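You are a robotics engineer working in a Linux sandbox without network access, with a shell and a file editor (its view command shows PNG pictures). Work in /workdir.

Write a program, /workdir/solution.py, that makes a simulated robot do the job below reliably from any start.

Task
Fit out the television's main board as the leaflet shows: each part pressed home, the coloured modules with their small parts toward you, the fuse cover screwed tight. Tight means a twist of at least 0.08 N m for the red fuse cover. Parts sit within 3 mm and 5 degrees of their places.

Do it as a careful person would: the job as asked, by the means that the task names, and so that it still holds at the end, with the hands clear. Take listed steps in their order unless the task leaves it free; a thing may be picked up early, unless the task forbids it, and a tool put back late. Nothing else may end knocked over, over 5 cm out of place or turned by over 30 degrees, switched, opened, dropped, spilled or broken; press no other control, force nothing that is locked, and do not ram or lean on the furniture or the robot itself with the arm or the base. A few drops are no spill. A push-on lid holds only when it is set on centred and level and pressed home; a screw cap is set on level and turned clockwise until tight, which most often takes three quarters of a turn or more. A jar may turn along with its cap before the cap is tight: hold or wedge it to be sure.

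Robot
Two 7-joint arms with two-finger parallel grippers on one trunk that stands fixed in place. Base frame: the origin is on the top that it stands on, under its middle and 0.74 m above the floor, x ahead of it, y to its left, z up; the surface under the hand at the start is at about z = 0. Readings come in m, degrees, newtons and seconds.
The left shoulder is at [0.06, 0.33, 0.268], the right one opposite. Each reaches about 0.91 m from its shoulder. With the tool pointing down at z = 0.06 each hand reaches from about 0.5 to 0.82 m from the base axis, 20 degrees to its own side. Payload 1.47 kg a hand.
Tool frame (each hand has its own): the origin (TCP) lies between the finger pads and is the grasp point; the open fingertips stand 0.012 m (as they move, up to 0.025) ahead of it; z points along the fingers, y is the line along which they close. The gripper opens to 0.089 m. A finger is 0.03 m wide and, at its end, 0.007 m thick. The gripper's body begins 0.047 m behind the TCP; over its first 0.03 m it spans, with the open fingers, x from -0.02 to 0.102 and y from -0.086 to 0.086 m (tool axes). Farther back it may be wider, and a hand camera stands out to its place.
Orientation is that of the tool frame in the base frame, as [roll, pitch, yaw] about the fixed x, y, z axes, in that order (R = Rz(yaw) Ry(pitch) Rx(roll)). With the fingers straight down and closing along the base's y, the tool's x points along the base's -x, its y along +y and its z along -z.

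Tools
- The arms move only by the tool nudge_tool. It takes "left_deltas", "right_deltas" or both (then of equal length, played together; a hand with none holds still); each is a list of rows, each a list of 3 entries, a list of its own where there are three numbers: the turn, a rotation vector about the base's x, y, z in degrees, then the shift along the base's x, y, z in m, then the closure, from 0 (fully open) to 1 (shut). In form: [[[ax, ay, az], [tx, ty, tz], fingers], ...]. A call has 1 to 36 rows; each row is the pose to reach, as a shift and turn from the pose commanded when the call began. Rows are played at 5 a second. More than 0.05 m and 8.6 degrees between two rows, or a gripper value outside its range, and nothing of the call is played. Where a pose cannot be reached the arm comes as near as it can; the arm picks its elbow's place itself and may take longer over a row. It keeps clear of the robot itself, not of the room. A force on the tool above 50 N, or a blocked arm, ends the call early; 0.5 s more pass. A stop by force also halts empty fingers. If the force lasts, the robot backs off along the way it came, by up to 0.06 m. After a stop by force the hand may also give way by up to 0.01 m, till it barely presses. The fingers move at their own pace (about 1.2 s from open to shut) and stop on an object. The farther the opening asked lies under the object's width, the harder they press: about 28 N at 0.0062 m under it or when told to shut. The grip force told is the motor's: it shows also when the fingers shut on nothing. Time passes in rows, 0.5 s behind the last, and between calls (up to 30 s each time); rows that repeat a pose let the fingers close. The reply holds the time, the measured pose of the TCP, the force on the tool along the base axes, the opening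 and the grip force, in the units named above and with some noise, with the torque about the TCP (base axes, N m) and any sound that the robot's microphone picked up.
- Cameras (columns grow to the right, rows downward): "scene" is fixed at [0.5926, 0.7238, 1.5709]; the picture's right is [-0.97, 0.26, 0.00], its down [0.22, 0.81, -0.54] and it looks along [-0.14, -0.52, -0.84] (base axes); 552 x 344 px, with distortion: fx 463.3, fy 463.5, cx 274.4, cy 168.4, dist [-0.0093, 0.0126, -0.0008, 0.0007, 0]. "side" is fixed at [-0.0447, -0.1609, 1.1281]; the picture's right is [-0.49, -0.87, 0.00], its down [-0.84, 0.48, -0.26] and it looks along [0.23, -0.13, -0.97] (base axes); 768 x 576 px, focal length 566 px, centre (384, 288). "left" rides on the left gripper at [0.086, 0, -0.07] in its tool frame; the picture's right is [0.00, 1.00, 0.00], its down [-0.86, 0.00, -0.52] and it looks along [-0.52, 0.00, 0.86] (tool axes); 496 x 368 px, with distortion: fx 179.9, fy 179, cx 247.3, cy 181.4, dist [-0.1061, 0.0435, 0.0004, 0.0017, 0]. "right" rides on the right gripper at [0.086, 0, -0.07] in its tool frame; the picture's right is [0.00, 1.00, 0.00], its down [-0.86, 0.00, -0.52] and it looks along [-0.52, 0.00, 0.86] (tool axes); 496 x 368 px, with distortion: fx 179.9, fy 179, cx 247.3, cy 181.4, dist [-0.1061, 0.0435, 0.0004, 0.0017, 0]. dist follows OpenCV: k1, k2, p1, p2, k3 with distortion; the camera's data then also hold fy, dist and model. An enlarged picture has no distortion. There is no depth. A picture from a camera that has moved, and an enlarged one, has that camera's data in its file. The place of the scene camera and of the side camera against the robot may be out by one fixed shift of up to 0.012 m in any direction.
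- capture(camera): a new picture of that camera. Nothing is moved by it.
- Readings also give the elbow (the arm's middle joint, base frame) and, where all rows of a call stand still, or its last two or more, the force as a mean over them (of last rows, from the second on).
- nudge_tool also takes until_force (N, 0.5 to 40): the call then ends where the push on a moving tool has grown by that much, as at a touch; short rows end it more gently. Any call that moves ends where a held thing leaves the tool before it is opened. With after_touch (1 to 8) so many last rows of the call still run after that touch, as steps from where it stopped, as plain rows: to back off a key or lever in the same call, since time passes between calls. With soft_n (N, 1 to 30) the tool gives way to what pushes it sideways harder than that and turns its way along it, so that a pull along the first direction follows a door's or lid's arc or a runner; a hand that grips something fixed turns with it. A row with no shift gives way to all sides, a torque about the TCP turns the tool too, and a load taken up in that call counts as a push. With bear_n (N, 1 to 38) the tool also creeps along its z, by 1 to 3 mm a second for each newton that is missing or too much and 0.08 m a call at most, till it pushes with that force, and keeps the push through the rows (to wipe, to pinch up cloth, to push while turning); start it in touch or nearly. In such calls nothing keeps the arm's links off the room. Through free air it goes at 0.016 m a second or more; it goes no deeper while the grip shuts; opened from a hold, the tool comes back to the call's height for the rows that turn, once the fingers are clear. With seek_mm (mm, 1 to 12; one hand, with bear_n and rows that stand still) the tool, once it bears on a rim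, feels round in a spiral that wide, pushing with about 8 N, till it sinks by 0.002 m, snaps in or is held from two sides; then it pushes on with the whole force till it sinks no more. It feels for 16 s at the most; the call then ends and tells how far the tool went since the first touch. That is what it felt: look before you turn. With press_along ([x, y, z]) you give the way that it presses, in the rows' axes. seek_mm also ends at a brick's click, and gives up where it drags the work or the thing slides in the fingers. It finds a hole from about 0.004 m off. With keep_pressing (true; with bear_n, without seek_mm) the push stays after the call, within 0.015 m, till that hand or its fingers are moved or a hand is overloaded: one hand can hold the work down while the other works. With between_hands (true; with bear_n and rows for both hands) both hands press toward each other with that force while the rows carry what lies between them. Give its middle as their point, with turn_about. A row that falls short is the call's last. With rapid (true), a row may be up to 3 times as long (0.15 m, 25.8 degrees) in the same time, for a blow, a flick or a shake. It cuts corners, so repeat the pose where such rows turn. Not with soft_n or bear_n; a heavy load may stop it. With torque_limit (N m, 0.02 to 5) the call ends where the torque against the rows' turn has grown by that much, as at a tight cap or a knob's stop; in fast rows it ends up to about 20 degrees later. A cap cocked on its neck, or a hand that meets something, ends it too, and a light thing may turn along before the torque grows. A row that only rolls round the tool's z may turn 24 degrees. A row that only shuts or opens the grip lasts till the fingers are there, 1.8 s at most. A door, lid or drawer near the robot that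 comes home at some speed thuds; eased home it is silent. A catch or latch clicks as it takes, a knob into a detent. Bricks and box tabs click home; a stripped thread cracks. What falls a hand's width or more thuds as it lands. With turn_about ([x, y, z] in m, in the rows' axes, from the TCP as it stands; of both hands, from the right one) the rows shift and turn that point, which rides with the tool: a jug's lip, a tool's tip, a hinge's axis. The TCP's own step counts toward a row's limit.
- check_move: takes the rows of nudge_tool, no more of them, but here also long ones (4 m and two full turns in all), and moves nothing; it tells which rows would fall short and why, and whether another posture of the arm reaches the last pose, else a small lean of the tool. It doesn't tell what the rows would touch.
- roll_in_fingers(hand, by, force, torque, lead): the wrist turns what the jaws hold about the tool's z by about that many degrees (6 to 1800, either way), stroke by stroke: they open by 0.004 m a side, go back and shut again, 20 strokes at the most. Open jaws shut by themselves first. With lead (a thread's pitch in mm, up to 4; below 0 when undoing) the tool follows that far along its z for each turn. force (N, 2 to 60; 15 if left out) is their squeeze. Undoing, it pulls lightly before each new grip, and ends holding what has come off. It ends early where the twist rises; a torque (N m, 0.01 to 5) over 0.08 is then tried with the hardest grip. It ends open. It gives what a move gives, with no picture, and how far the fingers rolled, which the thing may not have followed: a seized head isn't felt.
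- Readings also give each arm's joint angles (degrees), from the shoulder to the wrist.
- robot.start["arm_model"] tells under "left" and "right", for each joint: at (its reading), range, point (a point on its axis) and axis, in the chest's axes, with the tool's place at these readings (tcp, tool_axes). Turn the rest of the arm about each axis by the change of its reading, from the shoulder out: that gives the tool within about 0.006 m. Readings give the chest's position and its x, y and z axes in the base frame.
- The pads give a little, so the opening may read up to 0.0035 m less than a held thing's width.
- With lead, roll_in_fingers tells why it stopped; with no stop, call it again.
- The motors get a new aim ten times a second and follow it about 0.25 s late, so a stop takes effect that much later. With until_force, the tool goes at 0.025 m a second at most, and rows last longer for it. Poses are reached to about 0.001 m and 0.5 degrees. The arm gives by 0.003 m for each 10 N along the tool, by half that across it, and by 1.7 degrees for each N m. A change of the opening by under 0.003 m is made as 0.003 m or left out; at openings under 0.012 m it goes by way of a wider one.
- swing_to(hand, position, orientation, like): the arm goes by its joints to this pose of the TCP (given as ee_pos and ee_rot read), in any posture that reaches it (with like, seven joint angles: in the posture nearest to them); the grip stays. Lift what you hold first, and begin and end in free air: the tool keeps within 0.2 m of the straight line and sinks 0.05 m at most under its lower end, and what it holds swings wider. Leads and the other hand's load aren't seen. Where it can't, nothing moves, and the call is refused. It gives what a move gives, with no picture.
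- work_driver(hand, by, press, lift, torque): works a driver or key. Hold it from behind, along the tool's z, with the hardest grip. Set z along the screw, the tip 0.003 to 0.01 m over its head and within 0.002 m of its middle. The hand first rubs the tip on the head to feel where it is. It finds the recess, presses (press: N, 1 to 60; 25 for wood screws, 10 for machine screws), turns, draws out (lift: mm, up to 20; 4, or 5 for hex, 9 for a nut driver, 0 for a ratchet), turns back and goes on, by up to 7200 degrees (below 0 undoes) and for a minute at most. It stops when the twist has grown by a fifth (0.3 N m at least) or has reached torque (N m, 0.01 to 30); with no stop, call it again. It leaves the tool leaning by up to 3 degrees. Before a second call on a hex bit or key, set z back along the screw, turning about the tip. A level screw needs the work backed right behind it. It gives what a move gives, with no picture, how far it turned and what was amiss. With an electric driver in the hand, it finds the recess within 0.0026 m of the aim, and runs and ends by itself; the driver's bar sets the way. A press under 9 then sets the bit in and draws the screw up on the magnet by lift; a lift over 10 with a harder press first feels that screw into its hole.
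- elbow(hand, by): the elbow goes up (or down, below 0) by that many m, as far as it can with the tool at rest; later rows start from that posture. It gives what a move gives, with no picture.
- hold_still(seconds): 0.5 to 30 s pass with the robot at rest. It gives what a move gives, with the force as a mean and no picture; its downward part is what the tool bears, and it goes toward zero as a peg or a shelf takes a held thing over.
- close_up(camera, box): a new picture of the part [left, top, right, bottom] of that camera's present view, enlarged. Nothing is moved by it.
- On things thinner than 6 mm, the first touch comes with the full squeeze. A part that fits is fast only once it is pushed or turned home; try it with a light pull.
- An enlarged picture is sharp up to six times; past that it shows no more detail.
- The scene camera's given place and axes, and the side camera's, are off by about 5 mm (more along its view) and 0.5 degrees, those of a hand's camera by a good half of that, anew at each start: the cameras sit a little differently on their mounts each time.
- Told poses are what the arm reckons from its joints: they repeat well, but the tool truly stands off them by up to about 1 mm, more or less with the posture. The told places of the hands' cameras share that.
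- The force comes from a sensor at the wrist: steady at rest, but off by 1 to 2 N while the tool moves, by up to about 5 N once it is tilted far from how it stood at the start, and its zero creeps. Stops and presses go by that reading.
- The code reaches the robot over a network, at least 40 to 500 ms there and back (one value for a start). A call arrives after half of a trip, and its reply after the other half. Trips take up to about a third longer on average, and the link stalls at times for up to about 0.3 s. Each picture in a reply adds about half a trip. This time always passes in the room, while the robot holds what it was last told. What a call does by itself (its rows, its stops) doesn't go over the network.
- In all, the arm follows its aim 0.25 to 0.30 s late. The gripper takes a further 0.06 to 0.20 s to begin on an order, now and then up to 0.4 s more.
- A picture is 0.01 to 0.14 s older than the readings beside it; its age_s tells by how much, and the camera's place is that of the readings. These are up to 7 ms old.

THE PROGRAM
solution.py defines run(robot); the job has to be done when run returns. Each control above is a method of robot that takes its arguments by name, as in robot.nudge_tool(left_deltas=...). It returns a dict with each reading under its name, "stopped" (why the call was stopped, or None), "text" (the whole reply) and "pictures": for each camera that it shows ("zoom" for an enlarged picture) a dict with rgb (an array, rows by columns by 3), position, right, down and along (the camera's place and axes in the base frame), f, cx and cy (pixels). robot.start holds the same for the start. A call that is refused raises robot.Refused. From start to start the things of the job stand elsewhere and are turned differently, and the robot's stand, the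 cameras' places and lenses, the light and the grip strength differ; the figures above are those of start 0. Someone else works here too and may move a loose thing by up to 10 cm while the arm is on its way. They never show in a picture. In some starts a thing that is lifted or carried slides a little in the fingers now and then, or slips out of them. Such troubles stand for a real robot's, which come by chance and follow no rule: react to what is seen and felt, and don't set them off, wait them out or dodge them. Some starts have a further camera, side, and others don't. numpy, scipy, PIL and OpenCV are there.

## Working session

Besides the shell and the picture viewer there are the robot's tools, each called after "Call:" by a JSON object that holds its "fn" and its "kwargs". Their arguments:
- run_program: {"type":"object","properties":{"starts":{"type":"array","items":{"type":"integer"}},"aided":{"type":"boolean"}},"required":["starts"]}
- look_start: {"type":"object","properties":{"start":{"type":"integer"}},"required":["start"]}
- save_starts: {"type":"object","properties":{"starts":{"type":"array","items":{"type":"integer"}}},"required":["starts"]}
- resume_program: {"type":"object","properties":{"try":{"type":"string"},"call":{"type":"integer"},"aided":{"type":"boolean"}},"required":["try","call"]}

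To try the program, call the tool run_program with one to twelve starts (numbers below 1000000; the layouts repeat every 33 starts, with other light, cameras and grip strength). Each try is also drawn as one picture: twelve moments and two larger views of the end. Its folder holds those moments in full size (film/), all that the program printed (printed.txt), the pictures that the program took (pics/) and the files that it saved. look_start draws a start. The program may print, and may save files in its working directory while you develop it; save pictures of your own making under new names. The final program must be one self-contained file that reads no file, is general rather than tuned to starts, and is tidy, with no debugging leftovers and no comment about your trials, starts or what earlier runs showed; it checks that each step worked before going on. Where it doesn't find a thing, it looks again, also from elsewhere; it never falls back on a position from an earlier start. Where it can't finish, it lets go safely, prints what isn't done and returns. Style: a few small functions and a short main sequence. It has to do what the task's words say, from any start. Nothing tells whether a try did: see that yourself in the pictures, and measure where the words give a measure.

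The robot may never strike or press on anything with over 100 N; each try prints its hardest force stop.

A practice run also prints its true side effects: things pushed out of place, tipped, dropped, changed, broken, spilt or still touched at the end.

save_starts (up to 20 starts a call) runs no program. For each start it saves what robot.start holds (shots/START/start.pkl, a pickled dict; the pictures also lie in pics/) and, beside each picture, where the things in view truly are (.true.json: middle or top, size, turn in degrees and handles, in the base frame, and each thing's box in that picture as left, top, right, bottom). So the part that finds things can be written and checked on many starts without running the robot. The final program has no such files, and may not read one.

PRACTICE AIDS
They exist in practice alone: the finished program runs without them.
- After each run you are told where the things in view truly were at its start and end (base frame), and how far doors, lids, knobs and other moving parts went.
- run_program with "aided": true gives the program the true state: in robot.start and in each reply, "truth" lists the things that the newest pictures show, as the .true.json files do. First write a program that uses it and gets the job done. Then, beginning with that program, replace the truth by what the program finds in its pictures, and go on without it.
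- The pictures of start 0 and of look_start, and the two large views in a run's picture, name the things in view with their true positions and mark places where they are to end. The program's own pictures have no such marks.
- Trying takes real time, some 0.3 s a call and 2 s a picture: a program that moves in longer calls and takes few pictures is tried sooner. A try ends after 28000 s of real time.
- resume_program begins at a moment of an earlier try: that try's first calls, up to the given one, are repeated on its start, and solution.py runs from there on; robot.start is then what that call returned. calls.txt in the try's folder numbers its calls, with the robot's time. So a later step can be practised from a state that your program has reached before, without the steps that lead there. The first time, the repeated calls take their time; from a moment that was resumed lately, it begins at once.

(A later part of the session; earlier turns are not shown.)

```bash
cd /workdir; cat src/20_arm.py src/25_clearance.py src/40_motion.py src/50_cell.py
```

```text
# ---------------------------------------------------------------- the arms' geometry
# Joint angles are in degrees and in the right arm's sense; lengths are those of an arm stretched upward.

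SHOULDER = {"left": np.array([0.06, 0.33, 0.268]), "right": np.array([0.06, -0.33, 0.268])}
SENSE = {"left": np.array([-1, 1, -1, 1, -1, 1, -1]), "right": np.ones(7)}
ELBOW, WRIST = np.array([0.0525, 0, 0.293]), np.array([-0.025, 0, 0.6355])
TOOL = pose([-0.101, 0, 0.8824], np.diag([-1, -1, 1]))
PIVOTS = np.array([0 * Z, 0 * Z, 0 * Z, ELBOW, WRIST, WRIST, TOOL[:3, 3]])
LOWEST, HIGHEST = np.array([-175, -116, -175, -3, -175, -95, -175]), np.array([175, 118, 175, 181, 175, 178, 175])
DOWN = pose(axes=np.diag([-1, 1, -1]))
CAMERA = pose([0.086, 0, -0.07], np.array([[0, 1, 0], [-0.8555, 0, -0.5178], [-0.5178, 0, 0.8555]]).T)
WIDEST = 88.9 * MM


def beads(a, b, radius):
    """Balls (centre and radius) that fill a capsule given in mm."""
    count = 1 + int(np.ceil(np.linalg.norm(np.subtract(b, a)) / (0.8 * radius)))
    return np.c_[np.linspace(a, b, count), np.full(count, radius)] * MM


LIMBS = [(0, beads((0, 0, -240), (0, 0, -110), 50)), (1, beads((0, 0, -70), (0, 0, 5), 52)),
         (2, beads((0, 65, 0), (0, 65, 110), 50)), (2, beads((0, 0, 130), (0, 0, 200), 48)),
         (3, beads((15, 0, 230), (52, 0, 293), 48)), (4, beads((52, -60, 293), (-25, -50, 390), 46)),
         (4, beads((-25, 0, 400), (-25, 0, 470), 43)), (5, beads((-25, -30, 500), (-25, -60, 530), 33)),
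         (5, beads((-25, -68, 560), (-25, -85, 635), 35)), (6, beads((-25, -55, 635), (-25, 0, 635), 43)),
         (6, beads((-101, 0, 615), (-101, 0, 700), 42))]
LINK_BALLS = np.vstack([balls for _, balls in LIMBS])
LINK_OF = np.concatenate([[link] * len(balls) for link, balls in LIMBS])
BODY_BALLS = np.vstack([beads((0, -14, -105), (0, 14, -105), 38), beads((0, 0, -150), (0, 0, -130), 42),
                        beads((0, -24, -67), (0, 24, -67), 20), beads((-43, 0, -92), (-43, 0, -106), 19),
                        beads((45, 0, -110), (75, 0, -95), 14), beads((89, -4, -74), (89, 4, -74), 22)])


def tip_ahead(opening):
    """How far the fingertips stand ahead of the TCP."""
    return np.sqrt(0.055 ** 2 - (opening / 2 - 0.009) ** 2) - 0.0299


@cache
def finger_balls(opening):
    """Points on both fingers and balls round their knuckles, in the tool frame."""
    inner, tip = opening / 2 / MM, tip_ahead(opening) / MM
    skin = [(x, y, tip - back, 0) for back in (0, 5, 10, 16, 23, 31, 40, 50) for x in (-15.5, -8, 0, 8, 15.5)
            for y in (inner, inner + 7 + 0.44 * back)]
    finger = np.vstack([np.array(skin) * MM, beads((0, inner + 22, tip - 64), (0, 42, -90), 20)])
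    return np.vstack([finger, finger * [1, -1, 1, 1]])


def hand_balls(opening, load=np.empty((0, 3))):
    """The gripper and the points of what it holds, in the tool frame."""
    return np.vstack([BODY_BALLS, finger_balls(opening), np.c_[load, np.zeros(len(load))]])


def spin(axis, degrees):
    cross = np.cross(np.eye(3), axis)
    angle = np.radians(degrees)[..., None, None]
    return np.eye(3) + np.sin(angle) * cross + (1 - np.cos(angle)) * (cross @ cross)


def links(side, joints):
    """How each link is displaced from the stretched arm, for rows of joint angles."""
    out = np.tile(pose(SHOULDER[side]), (len(joints), 8, 1, 1))
    for j, pivot in enumerate(PIVOTS):
        R, before = spin(Y if j % 2 else Z, joints[:, j]), out[:, j, :3, :3]
        out[:, j + 1, :3, :3] = before @ R
        out[:, j + 1, :3, 3] = out[:, j, :3, 3] + (before @ (pivot - R @ pivot)[..., None])[..., 0]
    return out


def tool_pose(side, joints):
    return links(side, joints[None])[0, 7] @ TOOL


def arm_balls(side, joints, hand):
    """Centres of the links' balls and then of the hand's (given in the tool frame), for rows of joint angles."""
    local = np.vstack([LINK_BALLS[:, :3] * [1, SENSE[side][0], 1], apply(TOOL, hand[:, :3])])
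    frames = links(side, joints)[:, np.r_[LINK_OF, np.full(len(hand), 7)], :3]
    return np.einsum("nbij,bj->nbi", frames[..., :3], local) + frames[..., 3]


def postures(side, T):
    """Joint angles that reach the tool pose T: a row for each branch and angle of the last joint, NaN if none."""
    q7 = np.repeat(np.arange(-168.0, 169, 4), 2)
    R6 = T[:3, :3] @ TOOL[:3, :3].T @ spin(Z, -q7)
    seen = (SHOULDER[side] - T[:3, 3]) @ R6 - (WRIST - TOOL[:3, 3])
    forearm = WRIST - ELBOW
    with np.errstate(invalid="ignore"):
        bend = np.arccos(((seen ** 2).sum(1) - ELBOW @ ELBOW - forearm @ forearm)
                         / (2 * np.linalg.norm(ELBOW) * np.linalg.norm(forearm)))
        q4 = np.degrees(bend + np.arctan2(*ELBOW[::2]) - np.arctan2(*forearm[::2]))
        wanted = -spin(Y, -q4) @ ELBOW - forearm
        q6 = np.degrees(np.resize([1, -1], len(q7)) * np.arccos(wanted[:, 2] / np.hypot(seen[:, 0], seen[:, 2]))
                        - np.arctan2(seen[:, 0], seen[:, 2]))
    tipped = (spin(Y, q6) @ seen[..., None])[..., 0]
    q5 = np.degrees(np.arctan2(0, wanted[:, 0]) - np.arctan2(tipped[:, 1], tipped[:, 0]))
    R3 = R6 @ (spin(Y, q4) @ spin(Z, q5) @ spin(Y, q6)).transpose(0, 2, 1)
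    shoulder = np.degrees(np.c_[np.arctan2(R3[:, 1, 2], R3[:, 0, 2]), np.arccos(np.clip(R3[:, 2, 2], -1, 1)),
                                np.arctan2(R3[:, 2, 1], -R3[:, 2, 0])])
    rest = np.c_[q4, q5, q6, q7]
    joints = np.vstack([np.c_[shoulder, rest], np.c_[shoulder * [1, -1, 1] + [180, 0, 180], rest]])
    joints = (joints + 180) % 360 - 180
    joints[~((joints > LOWEST + 4) & (joints < HIGHEST - 4)).all(1)] = np.nan
    return joints


def casing(balls):
    return block(UNKNOWN, *np.c_[(balls[:, :3] - balls[:, 3:]).min(0), (balls[:, :3] + balls[:, 3:]).max(0)] / MM)


LIMB_SOLIDS = {side: [casing(balls * [1, sense[0], 1, 1]) for _, balls in LIMBS] for side, sense in SENSE.items()}
PALM = block(UNKNOWN, 42, 172, (-160, -47))


def limbs(side, joints, tcp, opening):
    """The arm and its hand as bodies that may hide things."""
    inner, tip = opening / 2 / MM, tip_ahead(opening) / MM
    finger = Solid(UNKNOWN, *([(-16, inner, z), (16, inner, z), (16, inner + thick, z), (-16, inner + thick, z)]
                              for z, thick in ((tip - 75, 42), (tip + 1, 8))))
    frames = links(side, joints[None])[0]
    return [([finger, PALM], tcp), ([finger], tcp @ turn(Z, 180)),
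            *(([solid], frames[link]) for solid, (link, _) in zip(LIMB_SOLIDS[side], LIMBS))]
# ---------------------------------------------------------------- keeping clear

FAR, SAFE, LINK_MARGIN, ARMS_APART = 40 * MM, 12 * MM, 8 * MM, 14 * MM
LEVER = np.radians([0.65, 0.65, 0.5, 0.55, 0.3, 0.28, 0.12])        # about how far a degree moves the hand
PARKED = np.array([0.0, -20, 0, 68, 0, 122, 0])
EASY = np.array([90, 70, 90, 150, 175, 175, 175])
STAND = [drum(UNKNOWN, 100, (0, 78)), block(UNKNOWN, (-105, 78), 66, (72, 135)),
         block(UNKNOWN, (-260, 20), 220, (780, 1300)),
         *(solid for y in (-330, 330) for solid in (drum(UNKNOWN, 128, (0, 12), at=(60, y)),
                                                    block(UNKNOWN, (-40, 60), 60, (0, 55), at=(0, y))))]
MAST = beads((-12, 0, 140), (-190, 0, 800), 38)
OPEN_HAND = hand_balls(WIDEST)
# The robot keeps its hands, which it takes for open ones, this far from the feet of its arms.
KEEP_OUT = np.vstack([balls for y in (-330, 330)
                      for balls in (beads((76, y, 54), (59, y, 139), 63), beads((60, y, 150), (60, y, 270), 55))])


class Obstacles:
    """Boxes round the solids of (solids, pose) bodies, and balls."""

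    def __init__(self, bodies, balls):
        boxes = [(T @ pose(solid.middle), solid.half, 0.0) for solids, T in bodies for solid in solids]
        boxes += [(pose(ball[:3]), np.zeros(3), ball[3]) for ball in balls]
        frames, self.half, self.radius = (np.array(column) for column in zip(*boxes))
        self.middle, self.axes = frames[:, :3, 3], frames[:, :3, :3]
        extent = (np.abs(self.axes) @ self.half[..., None])[..., 0] + self.radius[:, None] + FAR
        self.low, self.high = self.middle - extent, self.middle + extent

    def gaps(self, centres, radii):
        """The least clearance of each row of balls, FAR at most."""
        centres = np.ascontiguousarray(centres.transpose(0, 2, 1))
        low, high = (centres - radii).min(2), (centres + radii).max(2)
        row, box = np.nonzero(((low[:, None] < self.high) & (high[:, None] > self.low)).all(2))
        local = self.axes[box].transpose(0, 2, 1) @ (centres[row] - self.middle[box, :, None])
        out = np.abs(local) - self.half[box, :, None]
        distance = np.sqrt((np.maximum(out, 0) ** 2).sum(1)) + np.minimum(out.max(1), 0)
        gaps = np.full(len(centres), FAR)
        np.minimum.at(gaps, row, (distance - radii).min(1) - self.radius[box])
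        return gaps

    def hand_gaps(self, poses, hand):
        poses = np.asarray(poses)
        return np.minimum(*(self.gaps(balls[:, :3] @ poses[:, :3, :3].transpose(0, 2, 1) + poses[:, None, :3, 3], balls[:, 3])
                            for balls in (hand[hand[:, 3] > 0], hand[hand[:, 3] == 0])))

    def link_gaps(self, side, joints, hand):
        """Clearance of the links from these obstacles, and of the links and the hand from one another."""
        hand = hand[(hand[:, 3] > 0) | (np.arange(len(hand)) % 9 == 0)]
        centres = arm_balls(side, joints, hand)
        radii, link = np.r_[LINK_BALLS[:, 3], hand[:, 3]], np.r_[LINK_OF, np.full(len(hand), 7)]
        a, b = np.nonzero((link - link[:, None] >= 3) | ((link == 7) & (link[:, None] == 5)))
        room = radii[a] + radii[b] + 14 * MM * (link[a] < 5)
        own = (np.linalg.norm(centres[:, a] - centres[:, b], axis=2) - room).min(1)
        limbs = (link >= 2) & (link < 7)
        return np.minimum(own, self.gaps(centres[:, limbs], radii[limbs] + LINK_MARGIN))

    def arm_gaps(self, side, joints, hand):
        tools = links(side, joints)[:, 7] @ TOOL
        return np.min([self.link_gaps(side, joints, hand), self.hand_gaps(tools, hand),
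                       ARM_FEET.hand_gaps(tools, OPEN_HAND)], axis=0)


ARM_FEET = Obstacles([], KEEP_OUT)


def stride(a, b):
    return np.linalg.norm((b - a) * LEVER, axis=-1)


def find_way(side, start, goal, hand, obstacles, rng, detour=False):
    """Postures to pass through from start to goal with straight moves of the joints, or None."""
    def gaps(joints):
        return obstacles.arm_gaps(side, joints, hand)

    def free(a, b):
        line = np.linspace(a, b, 3 + int(stride(a, b) / (12 * MM)))
        need = np.minimum(SAFE, np.minimum(*(gap - 2 * MM + 0.1 * stride(end, line) for end, gap in ends)))
        return all((gaps(line[part]) >= need[part]).all() for part in np.s_[::4, :])

    ends = list(zip((start, goal), gaps(np.array([start, goal]))))
    if not detour and free(start, goal):
        return [goal]
    for scatter in (20, 35, 55):
        share = rng.choice([0, 0.25, 0.5, 0.75, 1], (160, 1))
        raised = rng.random((160, 1)) * scatter / 55
        nodes = (start + share * (goal - start)) * (1 - raised) + raised * PARKED
        nodes = np.clip(nodes + rng.normal(size=nodes.shape) * scatter * 0.6, LOWEST + 8, HIGHEST - 8)
        nodes = nodes[(nodes[:, 1] > -55) & ((links(side, nodes)[:, 7] @ TOOL)[:, 0, 3] > 0.15)]
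        nodes = np.vstack([start, goal, nodes[gaps(nodes) > 2 * SAFE][:60]])
        length, checked = stride(nodes[:, None], nodes) + 0.1, set()
        length[:2, :2] = 0
        for _ in range(80):
            before = dijkstra(length, indices=1, return_predecessors=True)[1]
            way = [0]
            while way[-1] > 1 or len(way) == 1:
                way.append(before[way[-1]])
            if way[-1] < 0:
                break
            for a, b in zip(way, way[1:]):
                if (a, b) not in checked and not free(nodes[a], nodes[b]):
                    length[a, b] = length[b, a] = 0
                    break
                checked.add((a, b))
            else:
                return list(nodes[way[1:]])
    return None


def reachable(side, poses, hand, obstacles, near):
    """The best posture for moving straight through the tool poses: (cost, joints at the first), or None."""
    room = ARM_FEET.hand_gaps(poses, OPEN_HAND).min()
    if room < 1 * MM:
        return None
    rows = np.array([postures(side, T) for T in poses])
    rows = rows[:, (rows[..., 5] > 10).all(0) & (stride(rows[:-1], rows[1:]) < 0.3).all(0)]
    slack = np.minimum(rows - LOWEST, HIGHEST - rows).min((0, 2))
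    elbows = links(side, rows[-1])[:, 3, 2] @ np.r_[ELBOW, 1]
    cost = (0.5 * stride(near, rows[0]) + 0.02 * np.maximum(20 - slack, 0) + 2 * (0.56 - elbows)
            + 0.01 * np.maximum(45 - rows[..., 3].min(0), 0) + 0.01 * np.maximum(np.abs(rows[0]) - EASY, 0).sum(1)
            + 0.2 * np.maximum(rows[..., 3].max(0) - 170, 0))
    for some in np.split(np.argsort(cost), [6]):
        if len(some):
            gap = np.min([obstacles.link_gaps(side, joints[some], hand) for joints in rows], 0)
            total = np.where(gap < 4 * MM, np.inf, cost[some] + 15 * np.maximum(0.025 - gap, 0))
            if total.min() < np.inf:
                return total.min() + 60 * max(0, 0.02 - room), rows[0, some[total.argmin()]]
    return None
# ---------------------------------------------------------------- moving an arm

class Setback(Exception):
    """A step didn't go as planned."""


class NoWay(Setback):
    """No clear way was found for an arm."""


class Arm:
    def __init__(self, robot, side):
        self.robot, self.side = robot, side
        self.mount = np.eye(4)      # the camera's true pose from its told one
        self.offset = np.zeros(3)   # the hand's true place from its told one
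        self.wood = np.zeros(3)     # the tone of the bench in its camera
        self.closure, self.snapped = 0.0, False
        self.part = self.grasp = None
        self.barred = []            # tool poses that the robot wouldn't go to
        self.read(robot.start)

    def read(self, reply):
        def reading(name):
            return np.array(reply[f"{self.side}_{name}"], float)

        axes = Rotation.from_euler("xyz", reading("ee_rot"), degrees=True).as_matrix()
        self.tcp = pose(reading("ee_pos") + self.offset, axes)
        self.joints = reading("joint angles") * SENSE[self.side]
        self.force, self.opening = reading("contact_force"), float(reading("opening"))
        self.stopped = reply.get("stopped")
        self.snapped |= any(line.startswith("heard") and "snap" in line for line in reply.get("text", "").split("\n"))
        return reply

    def call(self, control, **arguments):
        self.stopped = None
        try:
            reply = self.read(getattr(self.robot, control)(**arguments))
        except self.robot.Refused as refusal:
            raise Setback(f"{control} was refused: {refusal}") from None
        if self.part and self.opening < 0.4 * self.grasp.width:
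            lost, self.part = self.part, None
            raise Setback(f"the {lost.kind.name} slipped out of the fingers")
        return reply

    def hand(self):
        """The balls of the gripper and of what it holds."""
        if not self.part:
            return hand_balls(self.opening)
        return hand_balls(self.opening, apply(inverse(self.grasp.tool), self.part.kind.skin.points[::5]))

    def play(self, steps, **options):
        rows = [[np.degrees(step[3:]).tolist(), step[:3].tolist(), self.closure] for step in steps]
        self.call("nudge_tool", **{f"{self.side}_deltas": rows}, **options)

    def shift(self, by):
        """Move by so much and come to rest, so that the force reads true."""
        self.play([np.r_[by, 0, 0, 0]] * 3)

    def slide(self, goal, pace=25 * MM, **options):
        """Go straight to the goal, so far a row."""
        step = step_between(self.tcp, goal)
        count = int(np.clip(np.ceil(max(np.linalg.norm(step[:3]) / pace, np.degrees(np.linalg.norm(step[3:])) / 6)), 1, 35))
        self.play([step * min(1, row / count) for row in range(1, count + 2)], **options)

    def feel_way(self, goal, force=8):
        """Go to the goal through what should be free air, but for a touch at the very end."""
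        self.slide(goal, until_force=force)
        short = np.linalg.norm(self.tcp[:3, 3] - goal[:3, 3])
        if self.stopped:
            if short > 2.5 * MM:
                raise Setback(f"the {self.side} hand met something: {self.stopped}")
            self.shift(0.7 * MM * Z)
        elif short > 4 * MM:
            self.barred.append(goal)
            raise Setback(f"the {self.side} hand fell short")

    def shuns(self, T):
        steps = (step_between(T, other) for other in self.barred)
        return any(np.linalg.norm(step[:2]) < 25 * MM and np.linalg.norm(step[3:]) < 0.4 for step in steps)

    def set_opening(self, opening):
        self.closure = float(np.clip(1 - opening / WIDEST, 0, 1))
        self.play([np.zeros(6)])

    def swing(self, joints):
        """One straight move of the joints; it fails unless the whole arm arrives."""
        goal = tool_pose(self.side, joints)
        self.call("swing_to", hand=self.side, position=goal[:3, 3].tolist(), like=(joints * SENSE[self.side]).tolist(),
                  orientation=Rotation.from_matrix(goal[:3, :3]).as_euler("xyz", degrees=True).tolist())
        misses = np.linalg.norm(np.subtract(*arm_balls(self.side, np.array([joints, self.joints]), BODY_BALLS)), axis=1)
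        if self.stopped or misses[-1] > 12 * MM or misses.max() > 45 * MM:
            raise Setback(f"the {self.side} arm didn't arrive: {self.stopped}")

    def hops(self, goal, least):
        """Split a straight move of the joints till the tool's place and tilt change evenly in each piece.

        The robot keeps to the straight move only then.
        """
        for count in range(least, 12):
            line = np.linspace(self.joints, goal, 8 * count + 1)
            tools = links(self.side, line)[:, 7] @ TOOL
            path = np.c_[tools[:, :3, 3], tools[:, 2, :3]]
            even = np.concatenate([np.linspace(a, b, 9)[:-1] for a, b in zip(path[::8], path[8::8])])
            stray, tilt = (even - path[:-1])[:, :3], angle(unit(even[:, 3:]), path[:-1, 3:])
            if np.linalg.norm(stray, axis=1).max() < 0.1 and stray[:, 2].max() < 0.035 and tilt.max() < 4:
                break
        return line[8::8]

    def picture(self, points=None):
        """An enlarged picture that takes in the points, or the whole view."""
        lens = self.robot.start["pictures"][self.side]
        size = np.array(lens["rgb"].shape[1::-1])
        low, high = np.zeros(2), size
        if points is not None:
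            local = apply(inverse(self.tcp @ CAMERA @ self.mount), points)
            flat = np.clip(local[:, :2] / np.maximum(local[:, 2:], 0.01), -1.4, 1.4)
            bulge = np.polyval([*lens["dist"][1::-1], 1], (flat ** 2).sum(1, keepdims=True))
            pixels = flat * bulge * lens["f"] + [lens["cx"], lens["cy"]]
            low = np.clip(pixels.min(0), 0, size - 20)
            high = np.clip(pixels.max(0), low + 20, size)
        return self.robot.close_up(camera=self.side, box=np.round([*low, *high]).astype(int).tolist())["pictures"]["zoom"]
# ---------------------------------------------------------------- the work cell

CRUISE = 95 * MM        # between jobs the hands and their loads keep above this
ATTITUDES = np.array([turn(Z, yaw) @ DOWN @ turn(Y, lean) for lean in (0, 18, -18, 36, -36) for yaw in range(0, 360, 30)])
VIEW_CHANGES = sorted(itertools.product((0, 25, -25, 50, -50, 90, -90, 180), (1, 0.6, 0.2), (0, 0.06, 0.14)),
                      key=lambda change: abs(change[0]) / 60 + 2 * (1 - change[1]) + 6 * change[2])


def backed_off(T, height):
    """The tool raised by that much on the line along which its open fingers pass a part."""
    way, raised = Z - T[..., 2:3, 1] * T[..., :3, 1], T.copy()
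    raised[..., :3, 3] += way * height / way[..., 2:]
    return raised


def aloft(T, hand):
    """The tool raised until all of the hand is at cruising height."""
    return backed_off(T, max(0, CRUISE + SAFE + 3 * MM - (apply(T, hand[:, :3])[:, 2] - hand[:, 3]).min()))


class Cell:
    """The two arms and what is known of the things round them."""

    def __init__(self, robot):
        self.arms = [Arm(robot, side) for side in SHOULDER]
        self.board = self.leaflet = None
        self.parts = []
        self.hints = []                 # places near which a part was lost
        self.busy = self.arms[0]        # the arm that was last at work

    def other(self, arm):
        return self.arms[arm is self.arms[0]]

    def loose(self, kind=None):
        return [part for part in self.parts if not part.home and kind in (None, part.kind)]

    def forget(self, part):
        if part in self.parts:
            self.parts.remove(part)
            self.hints = [part.middle, self.busy.tcp[:3, 3]]

    def fixtures(self):
        if self.leaflet is None:
            return [(STAND, np.eye(4)), ([block(WOOD, 4000, 4000, (-40, 0))], np.eye(4))]
        return [(STAND, np.eye(4)), (TABLE + SURROUNDS + TRAYS + NESTS + BOARD, self.board), (LEAFLET, self.leaflet)]

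    def bodies(self, *but):
        return self.fixtures() + [(part.kind.solids, part.pose) for part in self.parts if part not in but]

    def hulls(self, but=None):
        return [([part.kind.hull], part.pose) for part in self.parts if part is not but]

    def obstacles(self, arm, bodies, other_at=PARKED):
        hand = OPEN_HAND[OPEN_HAND[:, 3] > 0]
        radii = np.r_[LINK_BALLS[:, 3], hand[:, 3]] + ARMS_APART
        balls = np.c_[arm_balls(self.other(arm).side, other_at[None], hand)[0], radii]
        return Obstacles(self.fixtures() + bodies, np.vstack([MAST, balls]))

    def airspace(self, arm, other_at=PARKED):
        return self.obstacles(arm, [([block(UNKNOWN, 4000, 4000, (0, CRUISE / MM))], np.eye(4))], other_at)

    def rise(self, arm, **options):
        goal = aloft(arm.tcp, arm.hand())
        if goal[2, 3] > arm.tcp[2, 3] + 6 * MM:
            arm.slide(goal, **options)
            if arm.stopped:
                raise Setback(f"the {arm.side} hand is caught: {arm.stopped}")

    def park(self, arm):
        if stride(arm.joints, PARKED) > 0.03:
            self.travel(arm, PARKED)

    def travel(self, arm, goal):
        """Swing the arm to the goal posture along a clear way, with the other arm out of it."""
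        self.rise(arm)
        if goal is not PARKED:
            self.park(self.other(arm))
            self.busy = arm
        if stride(arm.joints, goal) < 5 * MM:
            return
        airspace, trouble = self.airspace(arm, self.other(arm).joints), "no clear way"
        for attempt in range(6):
            way, held = find_way(arm.side, arm.joints, goal, arm.hand(), airspace, RNG, attempt > 1), arm.part
            try:
                for corner in way or []:
                    for hop in arm.hops(corner, least=1 + attempt % 3):
                        arm.swing(hop)
                if way:
                    return
            except Setback as setback:
                if arm.stopped or arm.part is not held:
                    raise
                trouble = setback
        arm.barred.append(tool_pose(arm.side, goal))
        raise NoWay(f"the {arm.side} arm can't get there: {trouble}")

    def view(self, arm, points=None):
        robot = [body for each in self.arms for body in limbs(each.side, each.joints, each.tcp, each.opening)]
        return View(arm.picture(points), arm, robot)

    def viewpoints(self, arm, target, eye):
        """The (cost, posture) options from which the arm's camera, at eye, has the target in clear view."""
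        airspace = self.airspace(arm)
        poses = ATTITUDES[angle((ATTITUDES @ CAMERA)[:, :3, :3] @ unit(Z - 0.3 * Y), unit(target - eye)) < 17]
        poses[:, :3, 3] = eye - poses[:, :3, :3] @ CAMERA[:3, 3]
        for T in poses[(airspace.hand_gaps(poses, OPEN_HAND) > SAFE) & (poses[:, 0, 3] > 0.03)]:
            option = not arm.shuns(T) and reachable(arm.side, [T], OPEN_HAND, airspace, arm.joints)
            if option and option[0] - 0.5 * stride(arm.joints, option[1]) < 0.7:
                if cast(limbs(arm.side, option[1], T, WIDEST), eye, around(target, 10 * MM) - eye)[0].min() > 1:
                    yield option[0] + angle(T[:3, 2], -Z) / 200, option[1]

    def face(self, target, heading, slant, distance, arms=None, unlike=()):
        """Bring a camera to look down at the target from about that compass heading and slant; returns its arm.

        The view differs well from those from the points unlike.
        """
        arms = arms or sorted(self.arms, key=lambda arm: np.linalg.norm(SHOULDER[arm.side] - target)
                              - min(0.15, stride(arm.joints, PARKED)))
        bodies = self.bodies()
        for swerve, share, farther in VIEW_CHANGES:
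            eye = target + (distance + farther) * (turn(Z, heading + swerve) @ turn(Y, slant * share))[:3, 2]
            fresh = all(angle(unit(eye - target), unit(point - target)) > 29 for point in unlike)
            if fresh and eye[0] > -0.02 and cast(bodies, eye, (target - eye)[None])[0][0] > 0.97:
                for arm in arms:
                    if options := list(itertools.islice(self.viewpoints(arm, target, eye), 5)):
                        with suppress(NoWay):
                            self.travel(arm, min(options, key=lambda option: option[0])[1])
                            arm.set_opening(WIDEST)
                            return arm
        return None
```

```bash
cd /workdir; cat src/70_handle.py src/75_fasten.py src/80_job.py src/90_main.py; cat dev/cover.py
```

```text
# ---------------------------------------------------------------- carrying a part

GIVE = 0.3 * MM         # how far the arm gives for each newton


def raised(T, height):
    return pose(height * Z) @ T


def sight_of(cell, arm, part):
    return Sight(cell.view(arm, around(part.middle, part.kind.radius + 18 * MM)), cell.bodies(part))


def take(cell, part, move):
    """Go to the part, make sure that it is still there, and grip it."""
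    arm, kind, grasp = move.arm, part.kind, move.grasp
    cell.travel(arm, move.take.joints)
    arm.set_opening(WIDEST)
    sights = [sight_of(cell, arm, part)]
    fingers = apply(part.pose @ grasp.tool, finger_balls(WIDEST)[:, :3])
    height = apply(part.pose, kind.corners)[:, 2].max() - fingers[:, 2].min() + 15 * MM
    arm.set_opening(move.take.opening)
    arm.feel_way(backed_off(part.pose @ grasp.tool, height))
    sights.append(sight_of(cell, arm, part))
    T, support = align(kind.solids, part.pose, sights, spread([2, 2, 1], [1.5, 1.5, 3]), (2.5, 1.2, 0.8))
    if support < BARELY_SEEN or not colours_agree(kind, T, sights[1:]):
        raise Setback(f"the {kind.name} isn't where it was")
    part.pose = unspun(kind, T, part.pose)
    arm.feel_way(part.pose @ grasp.tool)
    tool = centred(inverse(part.pose) @ arm.tcp, grasp.tool)
    arm.set_opening(0)
    firm = -4.5 * MM < arm.opening - grasp.width < 1.5 * MM
    if not firm and not (move.stopovers == ASIDE and arm.opening > kind.half.min()):
        arm.set_opening(move.take.opening)
        raise Setback(f"the fingers didn't close well on the {kind.name}")
    arm.part, arm.grasp = part, Grasp(tool, grasp.width if firm else arm.opening)


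def centred(tool, planned):
    """The grasp once the fingers have squared the part up between them."""
    step = step_between(planned, tool)
    closing = planned[:3, 1]
    return displaced(planned, np.r_[step[:3] - closing * (step[:3] @ closing), closing * (step[3:] @ closing)])


def lift(cell, arm):
    """Raise the part to cruising height, after drawing it out from under the board's edge if need be."""
    hand, eaves = arm.hand(), Obstacles([(FRAME[:1], cell.board), (STAND, np.eye(4))], MAST)

    def room(T):
        return eaves.hand_gaps([raised(T, height) for height in COLUMN[1:]], hand).min()

    if room(arm.tcp) < 1 * MM:
        shifts = [pose(20 * MM * turn(Z, heading)[:3, 0] + 1 * MM * Z) for heading in range(0, 360, 30)]
        arm.feel_way(max((shift @ arm.tcp for shift in shifts), key=room), force=12)
    cell.rise(arm, until_force=25)


def check_hold(cell, arm):
    """See how the part sits in the fingers, since it may have slid."""
    part, kind, axes = arm.part, arm.part.kind, arm.tcp[:3, :3]
    part.pose = expected = arm.tcp @ inverse(arm.grasp.tool)
    sights, pivot = [sight_of(cell, arm, part)], arm.tcp[:3, 3] + 15 * MM * axes[:, 2] - expected[:3, 3]
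    fits = [align(kind.solids, expected, sights, spread([0.6, 0.4, 0.6], [0.4, 1.5, 0.4], axes, pivot), (1.5, 0.8, 0.5))]
    slid = climb(kind.skin, expected[None], sights, spread([4, 0, 4], [0, 8, 0], axes), keeps=(1, 6, 6, 5, 4, 4, 3))
    fits += [align(kind.solids, T, sights, spread([3, 0.4, 3], [0.4, 6, 0.4], axes, pivot), (3, 1.5, 0.8, 0.5))
             for T in (expected, *slid[:2])]

    def score(fit):
        slide = np.linalg.norm(apply(fit[0], kind.corners) - apply(expected, kind.corners), axis=1).mean()
        return fit[1] + 0.06 * (fit is fits[0]) - 0.01 * slide / MM

    part.pose = unspun(kind, max(fits, key=score)[0], expected)
    arm.grasp = Grasp(inverse(part.pose) @ arm.tcp, arm.grasp.width)


def touch_down(arm, floor, pace):
    """Go down till something is felt, to the height floor at most; returns the force as it read before."""
    rest = arm.force
    arm.slide(raised(arm.tcp, floor - arm.tcp[2, 3]), pace, until_force=2.5)
    arm.shift(0 * Z)
    return rest


def let_go(cell, arm, opening, rest):
    """Take the push off, open the fingers and lift the hand away."""
    arm.shift(Z * max(0, arm.force[2] - rest[2] - 1) * GIVE)
    part, arm.part = arm.part, None
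    part.pose = arm.tcp @ inverse(arm.grasp.tool)
    arm.set_opening(opening)
    cell.rise(arm)


def set_down(cell, arm, put):
    """Carry the part to a place on the bench and leave it there."""
    cell.travel(arm, put.joints)
    check_hold(cell, arm)
    tool = put.pose @ arm.grasp.tool
    arm.feel_way(aloft(tool, arm.hand()))
    arm.feel_way(raised(tool, 5 * MM))
    let_go(cell, arm, put.opening, touch_down(arm, tool[2, 3] - 7 * MM, 1 * MM))
# ---------------------------------------------------------------- making a part fast

FITTED = np.array([3 * MM, 3 * MM, 5])      # how far a part may be from its seat: across, in height and in degrees
FEELERS = [radius * MM * turn(Z, heading)[:3, 0] for radius, heading in
           [(0, 0), *itertools.product((1.1, 2.2), (0, 180, 90, 270, 45, 225, 135, 315))]]


def socket_sight(cell, arm, seat):
    sight = Sight(cell.view(arm, around(seat[:3, 3] + 8 * MM * Z, 70 * MM)), cell.bodies(arm.part))
    sight.add([(arm.part.kind.solids, arm.tcp @ inverse(arm.grasp.tool))])
    return sight


def line_up(cell, arm, seat, sights):
    """Bring the part just over its socket; returns the tool's pose once the part is home."""
    kind = arm.part.kind
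    height = (kind.mouth - kind.seat) * MM
    arm.feel_way(raised(seat @ arm.grasp.tool, height + 14 * MM))
    check_hold(cell, arm)
    sights, pivot = [*sights, socket_sight(cell, arm, seat)], seat[:3, 3] - cell.board[:3, 3]
    board, support = max((align(BOARD, cell.board, sights, spread(shift, 0.15, pivot=pivot), reaches)
                          for shift, reaches in ((1.2, (2, 1, 0.6)), (2.5, (4, 2, 1, 0.6)))), key=lambda fit: fit[1])
    if support < BARELY_SEEN:
        raise Setback(f"the socket for the {kind.name} isn't to be seen")
    home = pose(apply(board @ inverse(cell.board), seat[:3, 3]), seat[:3, :3]) @ arm.grasp.tool
    arm.feel_way(raised(home, height + 4 * MM))
    return home


def press(arm, rest, floor, force, rim=np.inf):
    """Push on in small steps, yielding sideways, till a snap, that force or the height floor; then take the push off.

    A part that stands fast above the height rim has missed its socket, and isn't forced.
    """
    start, ordered, touch = arm.tcp[:3, 3], np.zeros(3), arm.tcp[2, 3]
    while not arm.snapped and (push := arm.force[2] - rest[2]) < force and arm.tcp[2, 3] > floor:
        if push < 4:
            touch = arm.tcp[2, 3]
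        if push > 14 and arm.tcp[2, 3] > max(rim, touch - 1 * MM):
            break
        step = (0.25 * MM * (arm.force - rest) + 0.6 * (start - arm.tcp[:3, 3])) * [1, 1, 0] - 2 * MM * Z
        arm.shift(step)
        ordered += step
        if arm.stopped:
            return
    arm.shift(arm.tcp[:3, 3] - start - ordered)


def push_in(arm, home, offsets, gently):
    """Press the part down at each offset in turn till it enters its socket; returns the force as it reads at rest."""
    kind = arm.part.kind
    floor, inside = home[2, 3] - 3 * MM, home[2, 3] + kind.entry * MM
    for offset in offsets:
        arm.slide(pose(offset + (arm.tcp[2, 3] - home[2, 3]) * Z) @ home)
        rest = touch_down(arm, floor, 2 * MM)
        press(arm, rest, floor, kind.push, inside if gently else np.inf)
        if arm.snapped or arm.tcp[2, 3] < inside:
            break
        arm.shift(4 * MM * Z)
    return rest


def insert(cell, arm, put):
    """Carry the part to its socket and make it fast there, or leave it standing there to be pressed or screwed home."""
    part, kind = arm.part, arm.part.kind
    cell.travel(arm, put.joints)
    sights, arm.snapped = [socket_sight(cell, arm, put.pose)], False
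    for attempt, feelers in enumerate((9, 1, 17, 5)):
        home = line_up(cell, arm, put.pose, sights)
        rest = push_in(arm, home, FEELERS[:feelers], gently=attempt % 2 == 0)
        done = arm.tcp[2, 3] < home[2, 3] + kind.entry * MM
        if kind.snaps:
            done = arm.snapped or done and attempt >= (3 if kind in MODULES.values() else 1)
        if done:
            let_go(cell, arm, put.opening, rest)
            part.pose = put.pose
            part.home = arm.snapped if kind.snaps else kind is not COVER and looks_seated(cell, arm, part)
            return
        cell.rise(arm, until_force=25)
    raise Setback(f"the {kind.name} doesn't go in")


def misfit(kind, T, seat):
    """How far a pose is from the seat: across and in height, and in degrees."""
    T = unspun(kind, T, seat)
    step = min((step_between(seat @ spin, T) for spin in kind.spins), key=lambda step: step[3:] @ step[3:])
    return np.array([np.linalg.norm(step[:2]), abs(step[2]), np.degrees(np.linalg.norm(step[3:]))])


def looks_seated(cell, arm, part):
    """Whether the hand's camera, from where it is, sees the part in the place where it should be."""
    sights = [sight_of(cell, arm, part)]
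    T, support = align(part.kind.solids, part.pose, sights, spread([1, 1, 2], 2), (2.5, 1.2, 0.8))
    return support > BARELY_SEEN and colours_agree(part.kind, T, sights) and (misfit(part.kind, T, part.pose) < FITTED).all()


def press_with_fingertips(cell, part, seat):
    """Press home a part that stands in its socket; tells whether it went all the way."""
    hand, top, options = hand_balls(0.0), apply(seat, 2 * part.kind.middle) + tip_ahead(0) * Z, []
    for arm, yaw in itertools.product(cell.arms, range(0, 360, 30)):
        T, obstacles = pose(top) @ turn(Z, yaw) @ DOWN, cell.obstacles(arm, cell.hulls(but=part))
        if obstacles.hand_gaps([T], hand)[0] > 2 * MM:
            if reach := reachable(arm.side, [aloft(T, hand), T], hand, obstacles, arm.joints):
                options.append((*reach, arm, T))
    if not options:
        return False
    _, joints, arm, T = min(options, key=lambda option: option[0])
    cell.travel(arm, joints)
    arm.set_opening(0)
    arm.feel_way(raised(T, part.pose[2, 3] - seat[2, 3] + 6 * MM))
    arm.snapped = False
    press(arm, touch_down(arm, top[2] - 3 * MM, 2 * MM), top[2] - 3 * MM, part.kind.push + 3)
    down = arm.snapped or abs(arm.tcp[2, 3] - top[2]) < 2 * MM
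    cell.rise(arm)
    return down


def tighten(cell, part, seat):
    """Screw down the cover that stands on its holder; tells whether it came tight in its place."""
    part.pose = raised(seat, part.pose[2, 3] - seat[2, 3])
    if not (move := Planner(cell, part, seat, 0).first_move([0])):
        raise Setback(f"the {part.kind.name} can't be got at")
    take(cell, part, move)
    arm = move.arm
    arm.part, part.pose = None, seat
    with suppress(Setback):
        for _ in range(3):
            arm.call("roll_in_fingers", hand=arm.side, by=1500, force=20, torque=0.14, lead=2)
            if arm.stopped:
                break
    tight = "torque asked for" in (arm.stopped or "")
    arm.set_opening(move.take.opening)
    cell.rise(arm)
    return tight and looks_seated(cell, arm, part)
# ---------------------------------------------------------------- the job

def deliver(cell, part, move, seat, whim):
    """Bring the held part where the move ends, or else somewhere safe; the hand is empty afterwards."""
    arm = move.arm
    for attempt in range(1, 6):
        try:
            lift(cell, arm)
            return (set_down if move.stopovers else insert)(cell, arm, move.put)
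        except Setback:
            if not arm.part:
                raise
            move = Planner(cell, part, seat, whim + attempt).move_on(arm, (0, 1, 2, ASIDE)[attempt // 2:]) or move
    let_go(cell, arm, arm.opening + 8 * MM, touch_down(arm, 0, 5 * MM))
    raise Setback(f"the {part.kind.name} can't be brought anywhere")


def carry(cell, part, move, seat, whim):
    """Make the move, unless there is no way to the part; if it goes wrong, the part's place is no longer known."""
    try:
        take(cell, part, move)
        deliver(cell, part, move, seat, whim)
    except NoWay:
        pass
    except Setback:
        cell.forget(part)
        raise


def make_room(cell, part, seat, whim):
    """Put aside a loose neighbour that hems the part in."""
    for other in sorted(cell.loose(), key=lambda other: np.linalg.norm(other.middle - part.middle))[1:4]:
        if np.linalg.norm(other.middle - part.middle) < 0.13:
            other = confirm(cell, other)
            if move := Planner(cell, other, seat, whim).first_move([ASIDE]):
                carry(cell, other, move, seat, whim)
                return confirm(cell, other)
    raise Setback(f"the {part.kind.name} can't be got at")


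def fetch(cell, kind, seat, whim):
    """Bring a part of that kind home, in as many moves as it takes."""
    part = min(cell.loose(kind), key=lambda part: np.linalg.norm(part.middle - seat[:3, 3]) + 0.3 * whim * RNG.random())
    pressed = False
    for _ in range(8):
        part = confirm(cell, part)
        in_socket = (misfit(kind, part.pose, seat) < [4 * MM, (kind.mouth - kind.seat + 1.5) * MM, 10]).all()
        if in_socket and kind is COVER:
            part.home = tighten(cell, part, seat)
        elif in_socket and not pressed:
            pressed, part.home = True, press_with_fingertips(cell, part, seat)
        elif move := Planner(cell, part, seat, whim).first_move():
            carry(cell, part, move, seat, whim)
        else:
            make_room(cell, part, seat, whim)
        if part.home:
            part.pose = seat
            return
    raise Setback(f"the {kind.name} won't stay where it is put")


def fit(cell, kind, seat):
    """Do one step of the leaflet; after a setback, look round afresh and try again."""
    for attempt in range(12):
        if attempt % 4 == 0:
            for arm in cell.arms:
                arm.barred.clear()
        try:
            if attempt or not cell.loose(kind):
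                survey(cell, kind, seat)
            return fetch(cell, kind, seat, whim=0.3 * attempt)
        except Setback as setback:
            trouble = setback
    raise trouble


def get_bearings(cell):
    for _ in range(3):
        try:
            locate_bench(cell)
            boards = [calibrate(cell, arm) for arm in cell.arms]
            cell.board = displaced(boards[0], step_between(*boards) / 2)
            for arm, board in zip(cell.arms, boards):
                arm.offset += (cell.board - board)[:3, 3]
            return
        except Setback as setback:
            trouble = setback
    raise trouble
def run(robot):
    cell, steps = Cell(robot), list(STEPS)
    try:
        get_bearings(cell)
        while steps:
            kind, at = steps[0]
            fit(cell, kind, cell.board @ pose(np.r_[at, kind.seat] * MM))
            steps.pop(0)
    except Setback as setback:
        print(f"Stopped: {setback}. Not fitted: {', '.join(kind.name for kind, _ in steps)}.")
    for arm in cell.arms:
        with suppress(Setback):
            cell.park(arm)
from core import *
from layouts import things
from label1 import NAMES
F=pickle.load(open('dev/found13.pkl','rb'))
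class Fake:
    start={f'{s}_{k}':v for s in SHOULDER for k,v in dict(ee_pos=[0,0,1],ee_rot=[0,0,0],contact_force=[0,0,0],opening=.089).items()}
    start.update({f'{s}_joint angles':PARKED*SENSE[s] for s in SHOULDER})
def world(s,flip):
    T=things(s); red=[t for t in T if t['name'].startswith('red pl')][0]['centre']; B=pose([red[0]+.013,red[1]-.282,0])
    cell=Cell(Fake); cell.board=B
    for t in T:
        k=NAMES[t['name'][:6]]; R=turn(Z,t['yaw']-90+(180 if 'plug' in t['name'] else 180*flip))@turn(Y,t['tilt'] if t['tilt']<40 else 90)
        c=np.array(t['centre']); 
        if t['tilt']>40: c[2]=max(c[2],k.half[0])
        cell.parts.append(Part(k,pose(c)@R@pose(-k.middle)))
    if s in F:
        cell.leaflet=F[s][0]@LEAFLET_LEAN; cell.parts+=[Part(COVER,pose(apply(P,COVER.middle)*[1,1,0])) for n,P in F[s][1] if n=='fuse cover']
    else:
        for u in np.arange(.15,.24,.01):
            cell.leaflet=B@pose([u,0,0])@LEAFLET_LEAN
            if not any(abs(p.middle[1]-B[1,3])<.2 and p.middle[0]-B[0,3]>u-.035 for p in cell.parts): break
    return cell
def test(a):
    s,flip=a; cell=world(s,flip); line=''; t0=time.time(); worst=0
    for kind,at in STEPS:
        seat=cell.board@pose(np.r_[at,kind.seat]*MM); part=next((p for p in cell.parts if p.kind is kind and not p.home),None)
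        if part is None: part=Part(kind,seat,True); cell.parts.append(part); line+=' -'; continue
        t=time.time()
        try:
            m=Planner(cell,part,seat,0).first_move()
            if m is None: raise Setback()
            line+=' %s%d%s'%(m.arm.side[0],m.stopovers,'(%d/%d)'%(lean_of(part.pose@m.grasp.tool),lean_of(m.put.pose@m.grasp.tool)) if V else '')
            if m.stopovers>(abs(part.pose[2,2])<.7): line+='!'+kind.name[:4]
        except Setback as e: line+=' FAIL:'+kind.name[:5]+str((apply(inverse(cell.board),part.middle)*1e3).round())
        worst=max(worst,time.time()-t)
        part.pose,part.home=seat,True
    print(s,flip,'%.1f %.1f'%(time.time()-t0,worst),line,flush=True)
V='v' in sys.argv
if __name__=='__main__':
    from multiprocessing import Pool
    S=[int(a) for a in sys.argv[1:] if a.isdigit()] or range(33)
    Pool(2).map(test,[(s,f) for s in S for f in ((0,1) if 'b' in sys.argv else (0,))],1)
```

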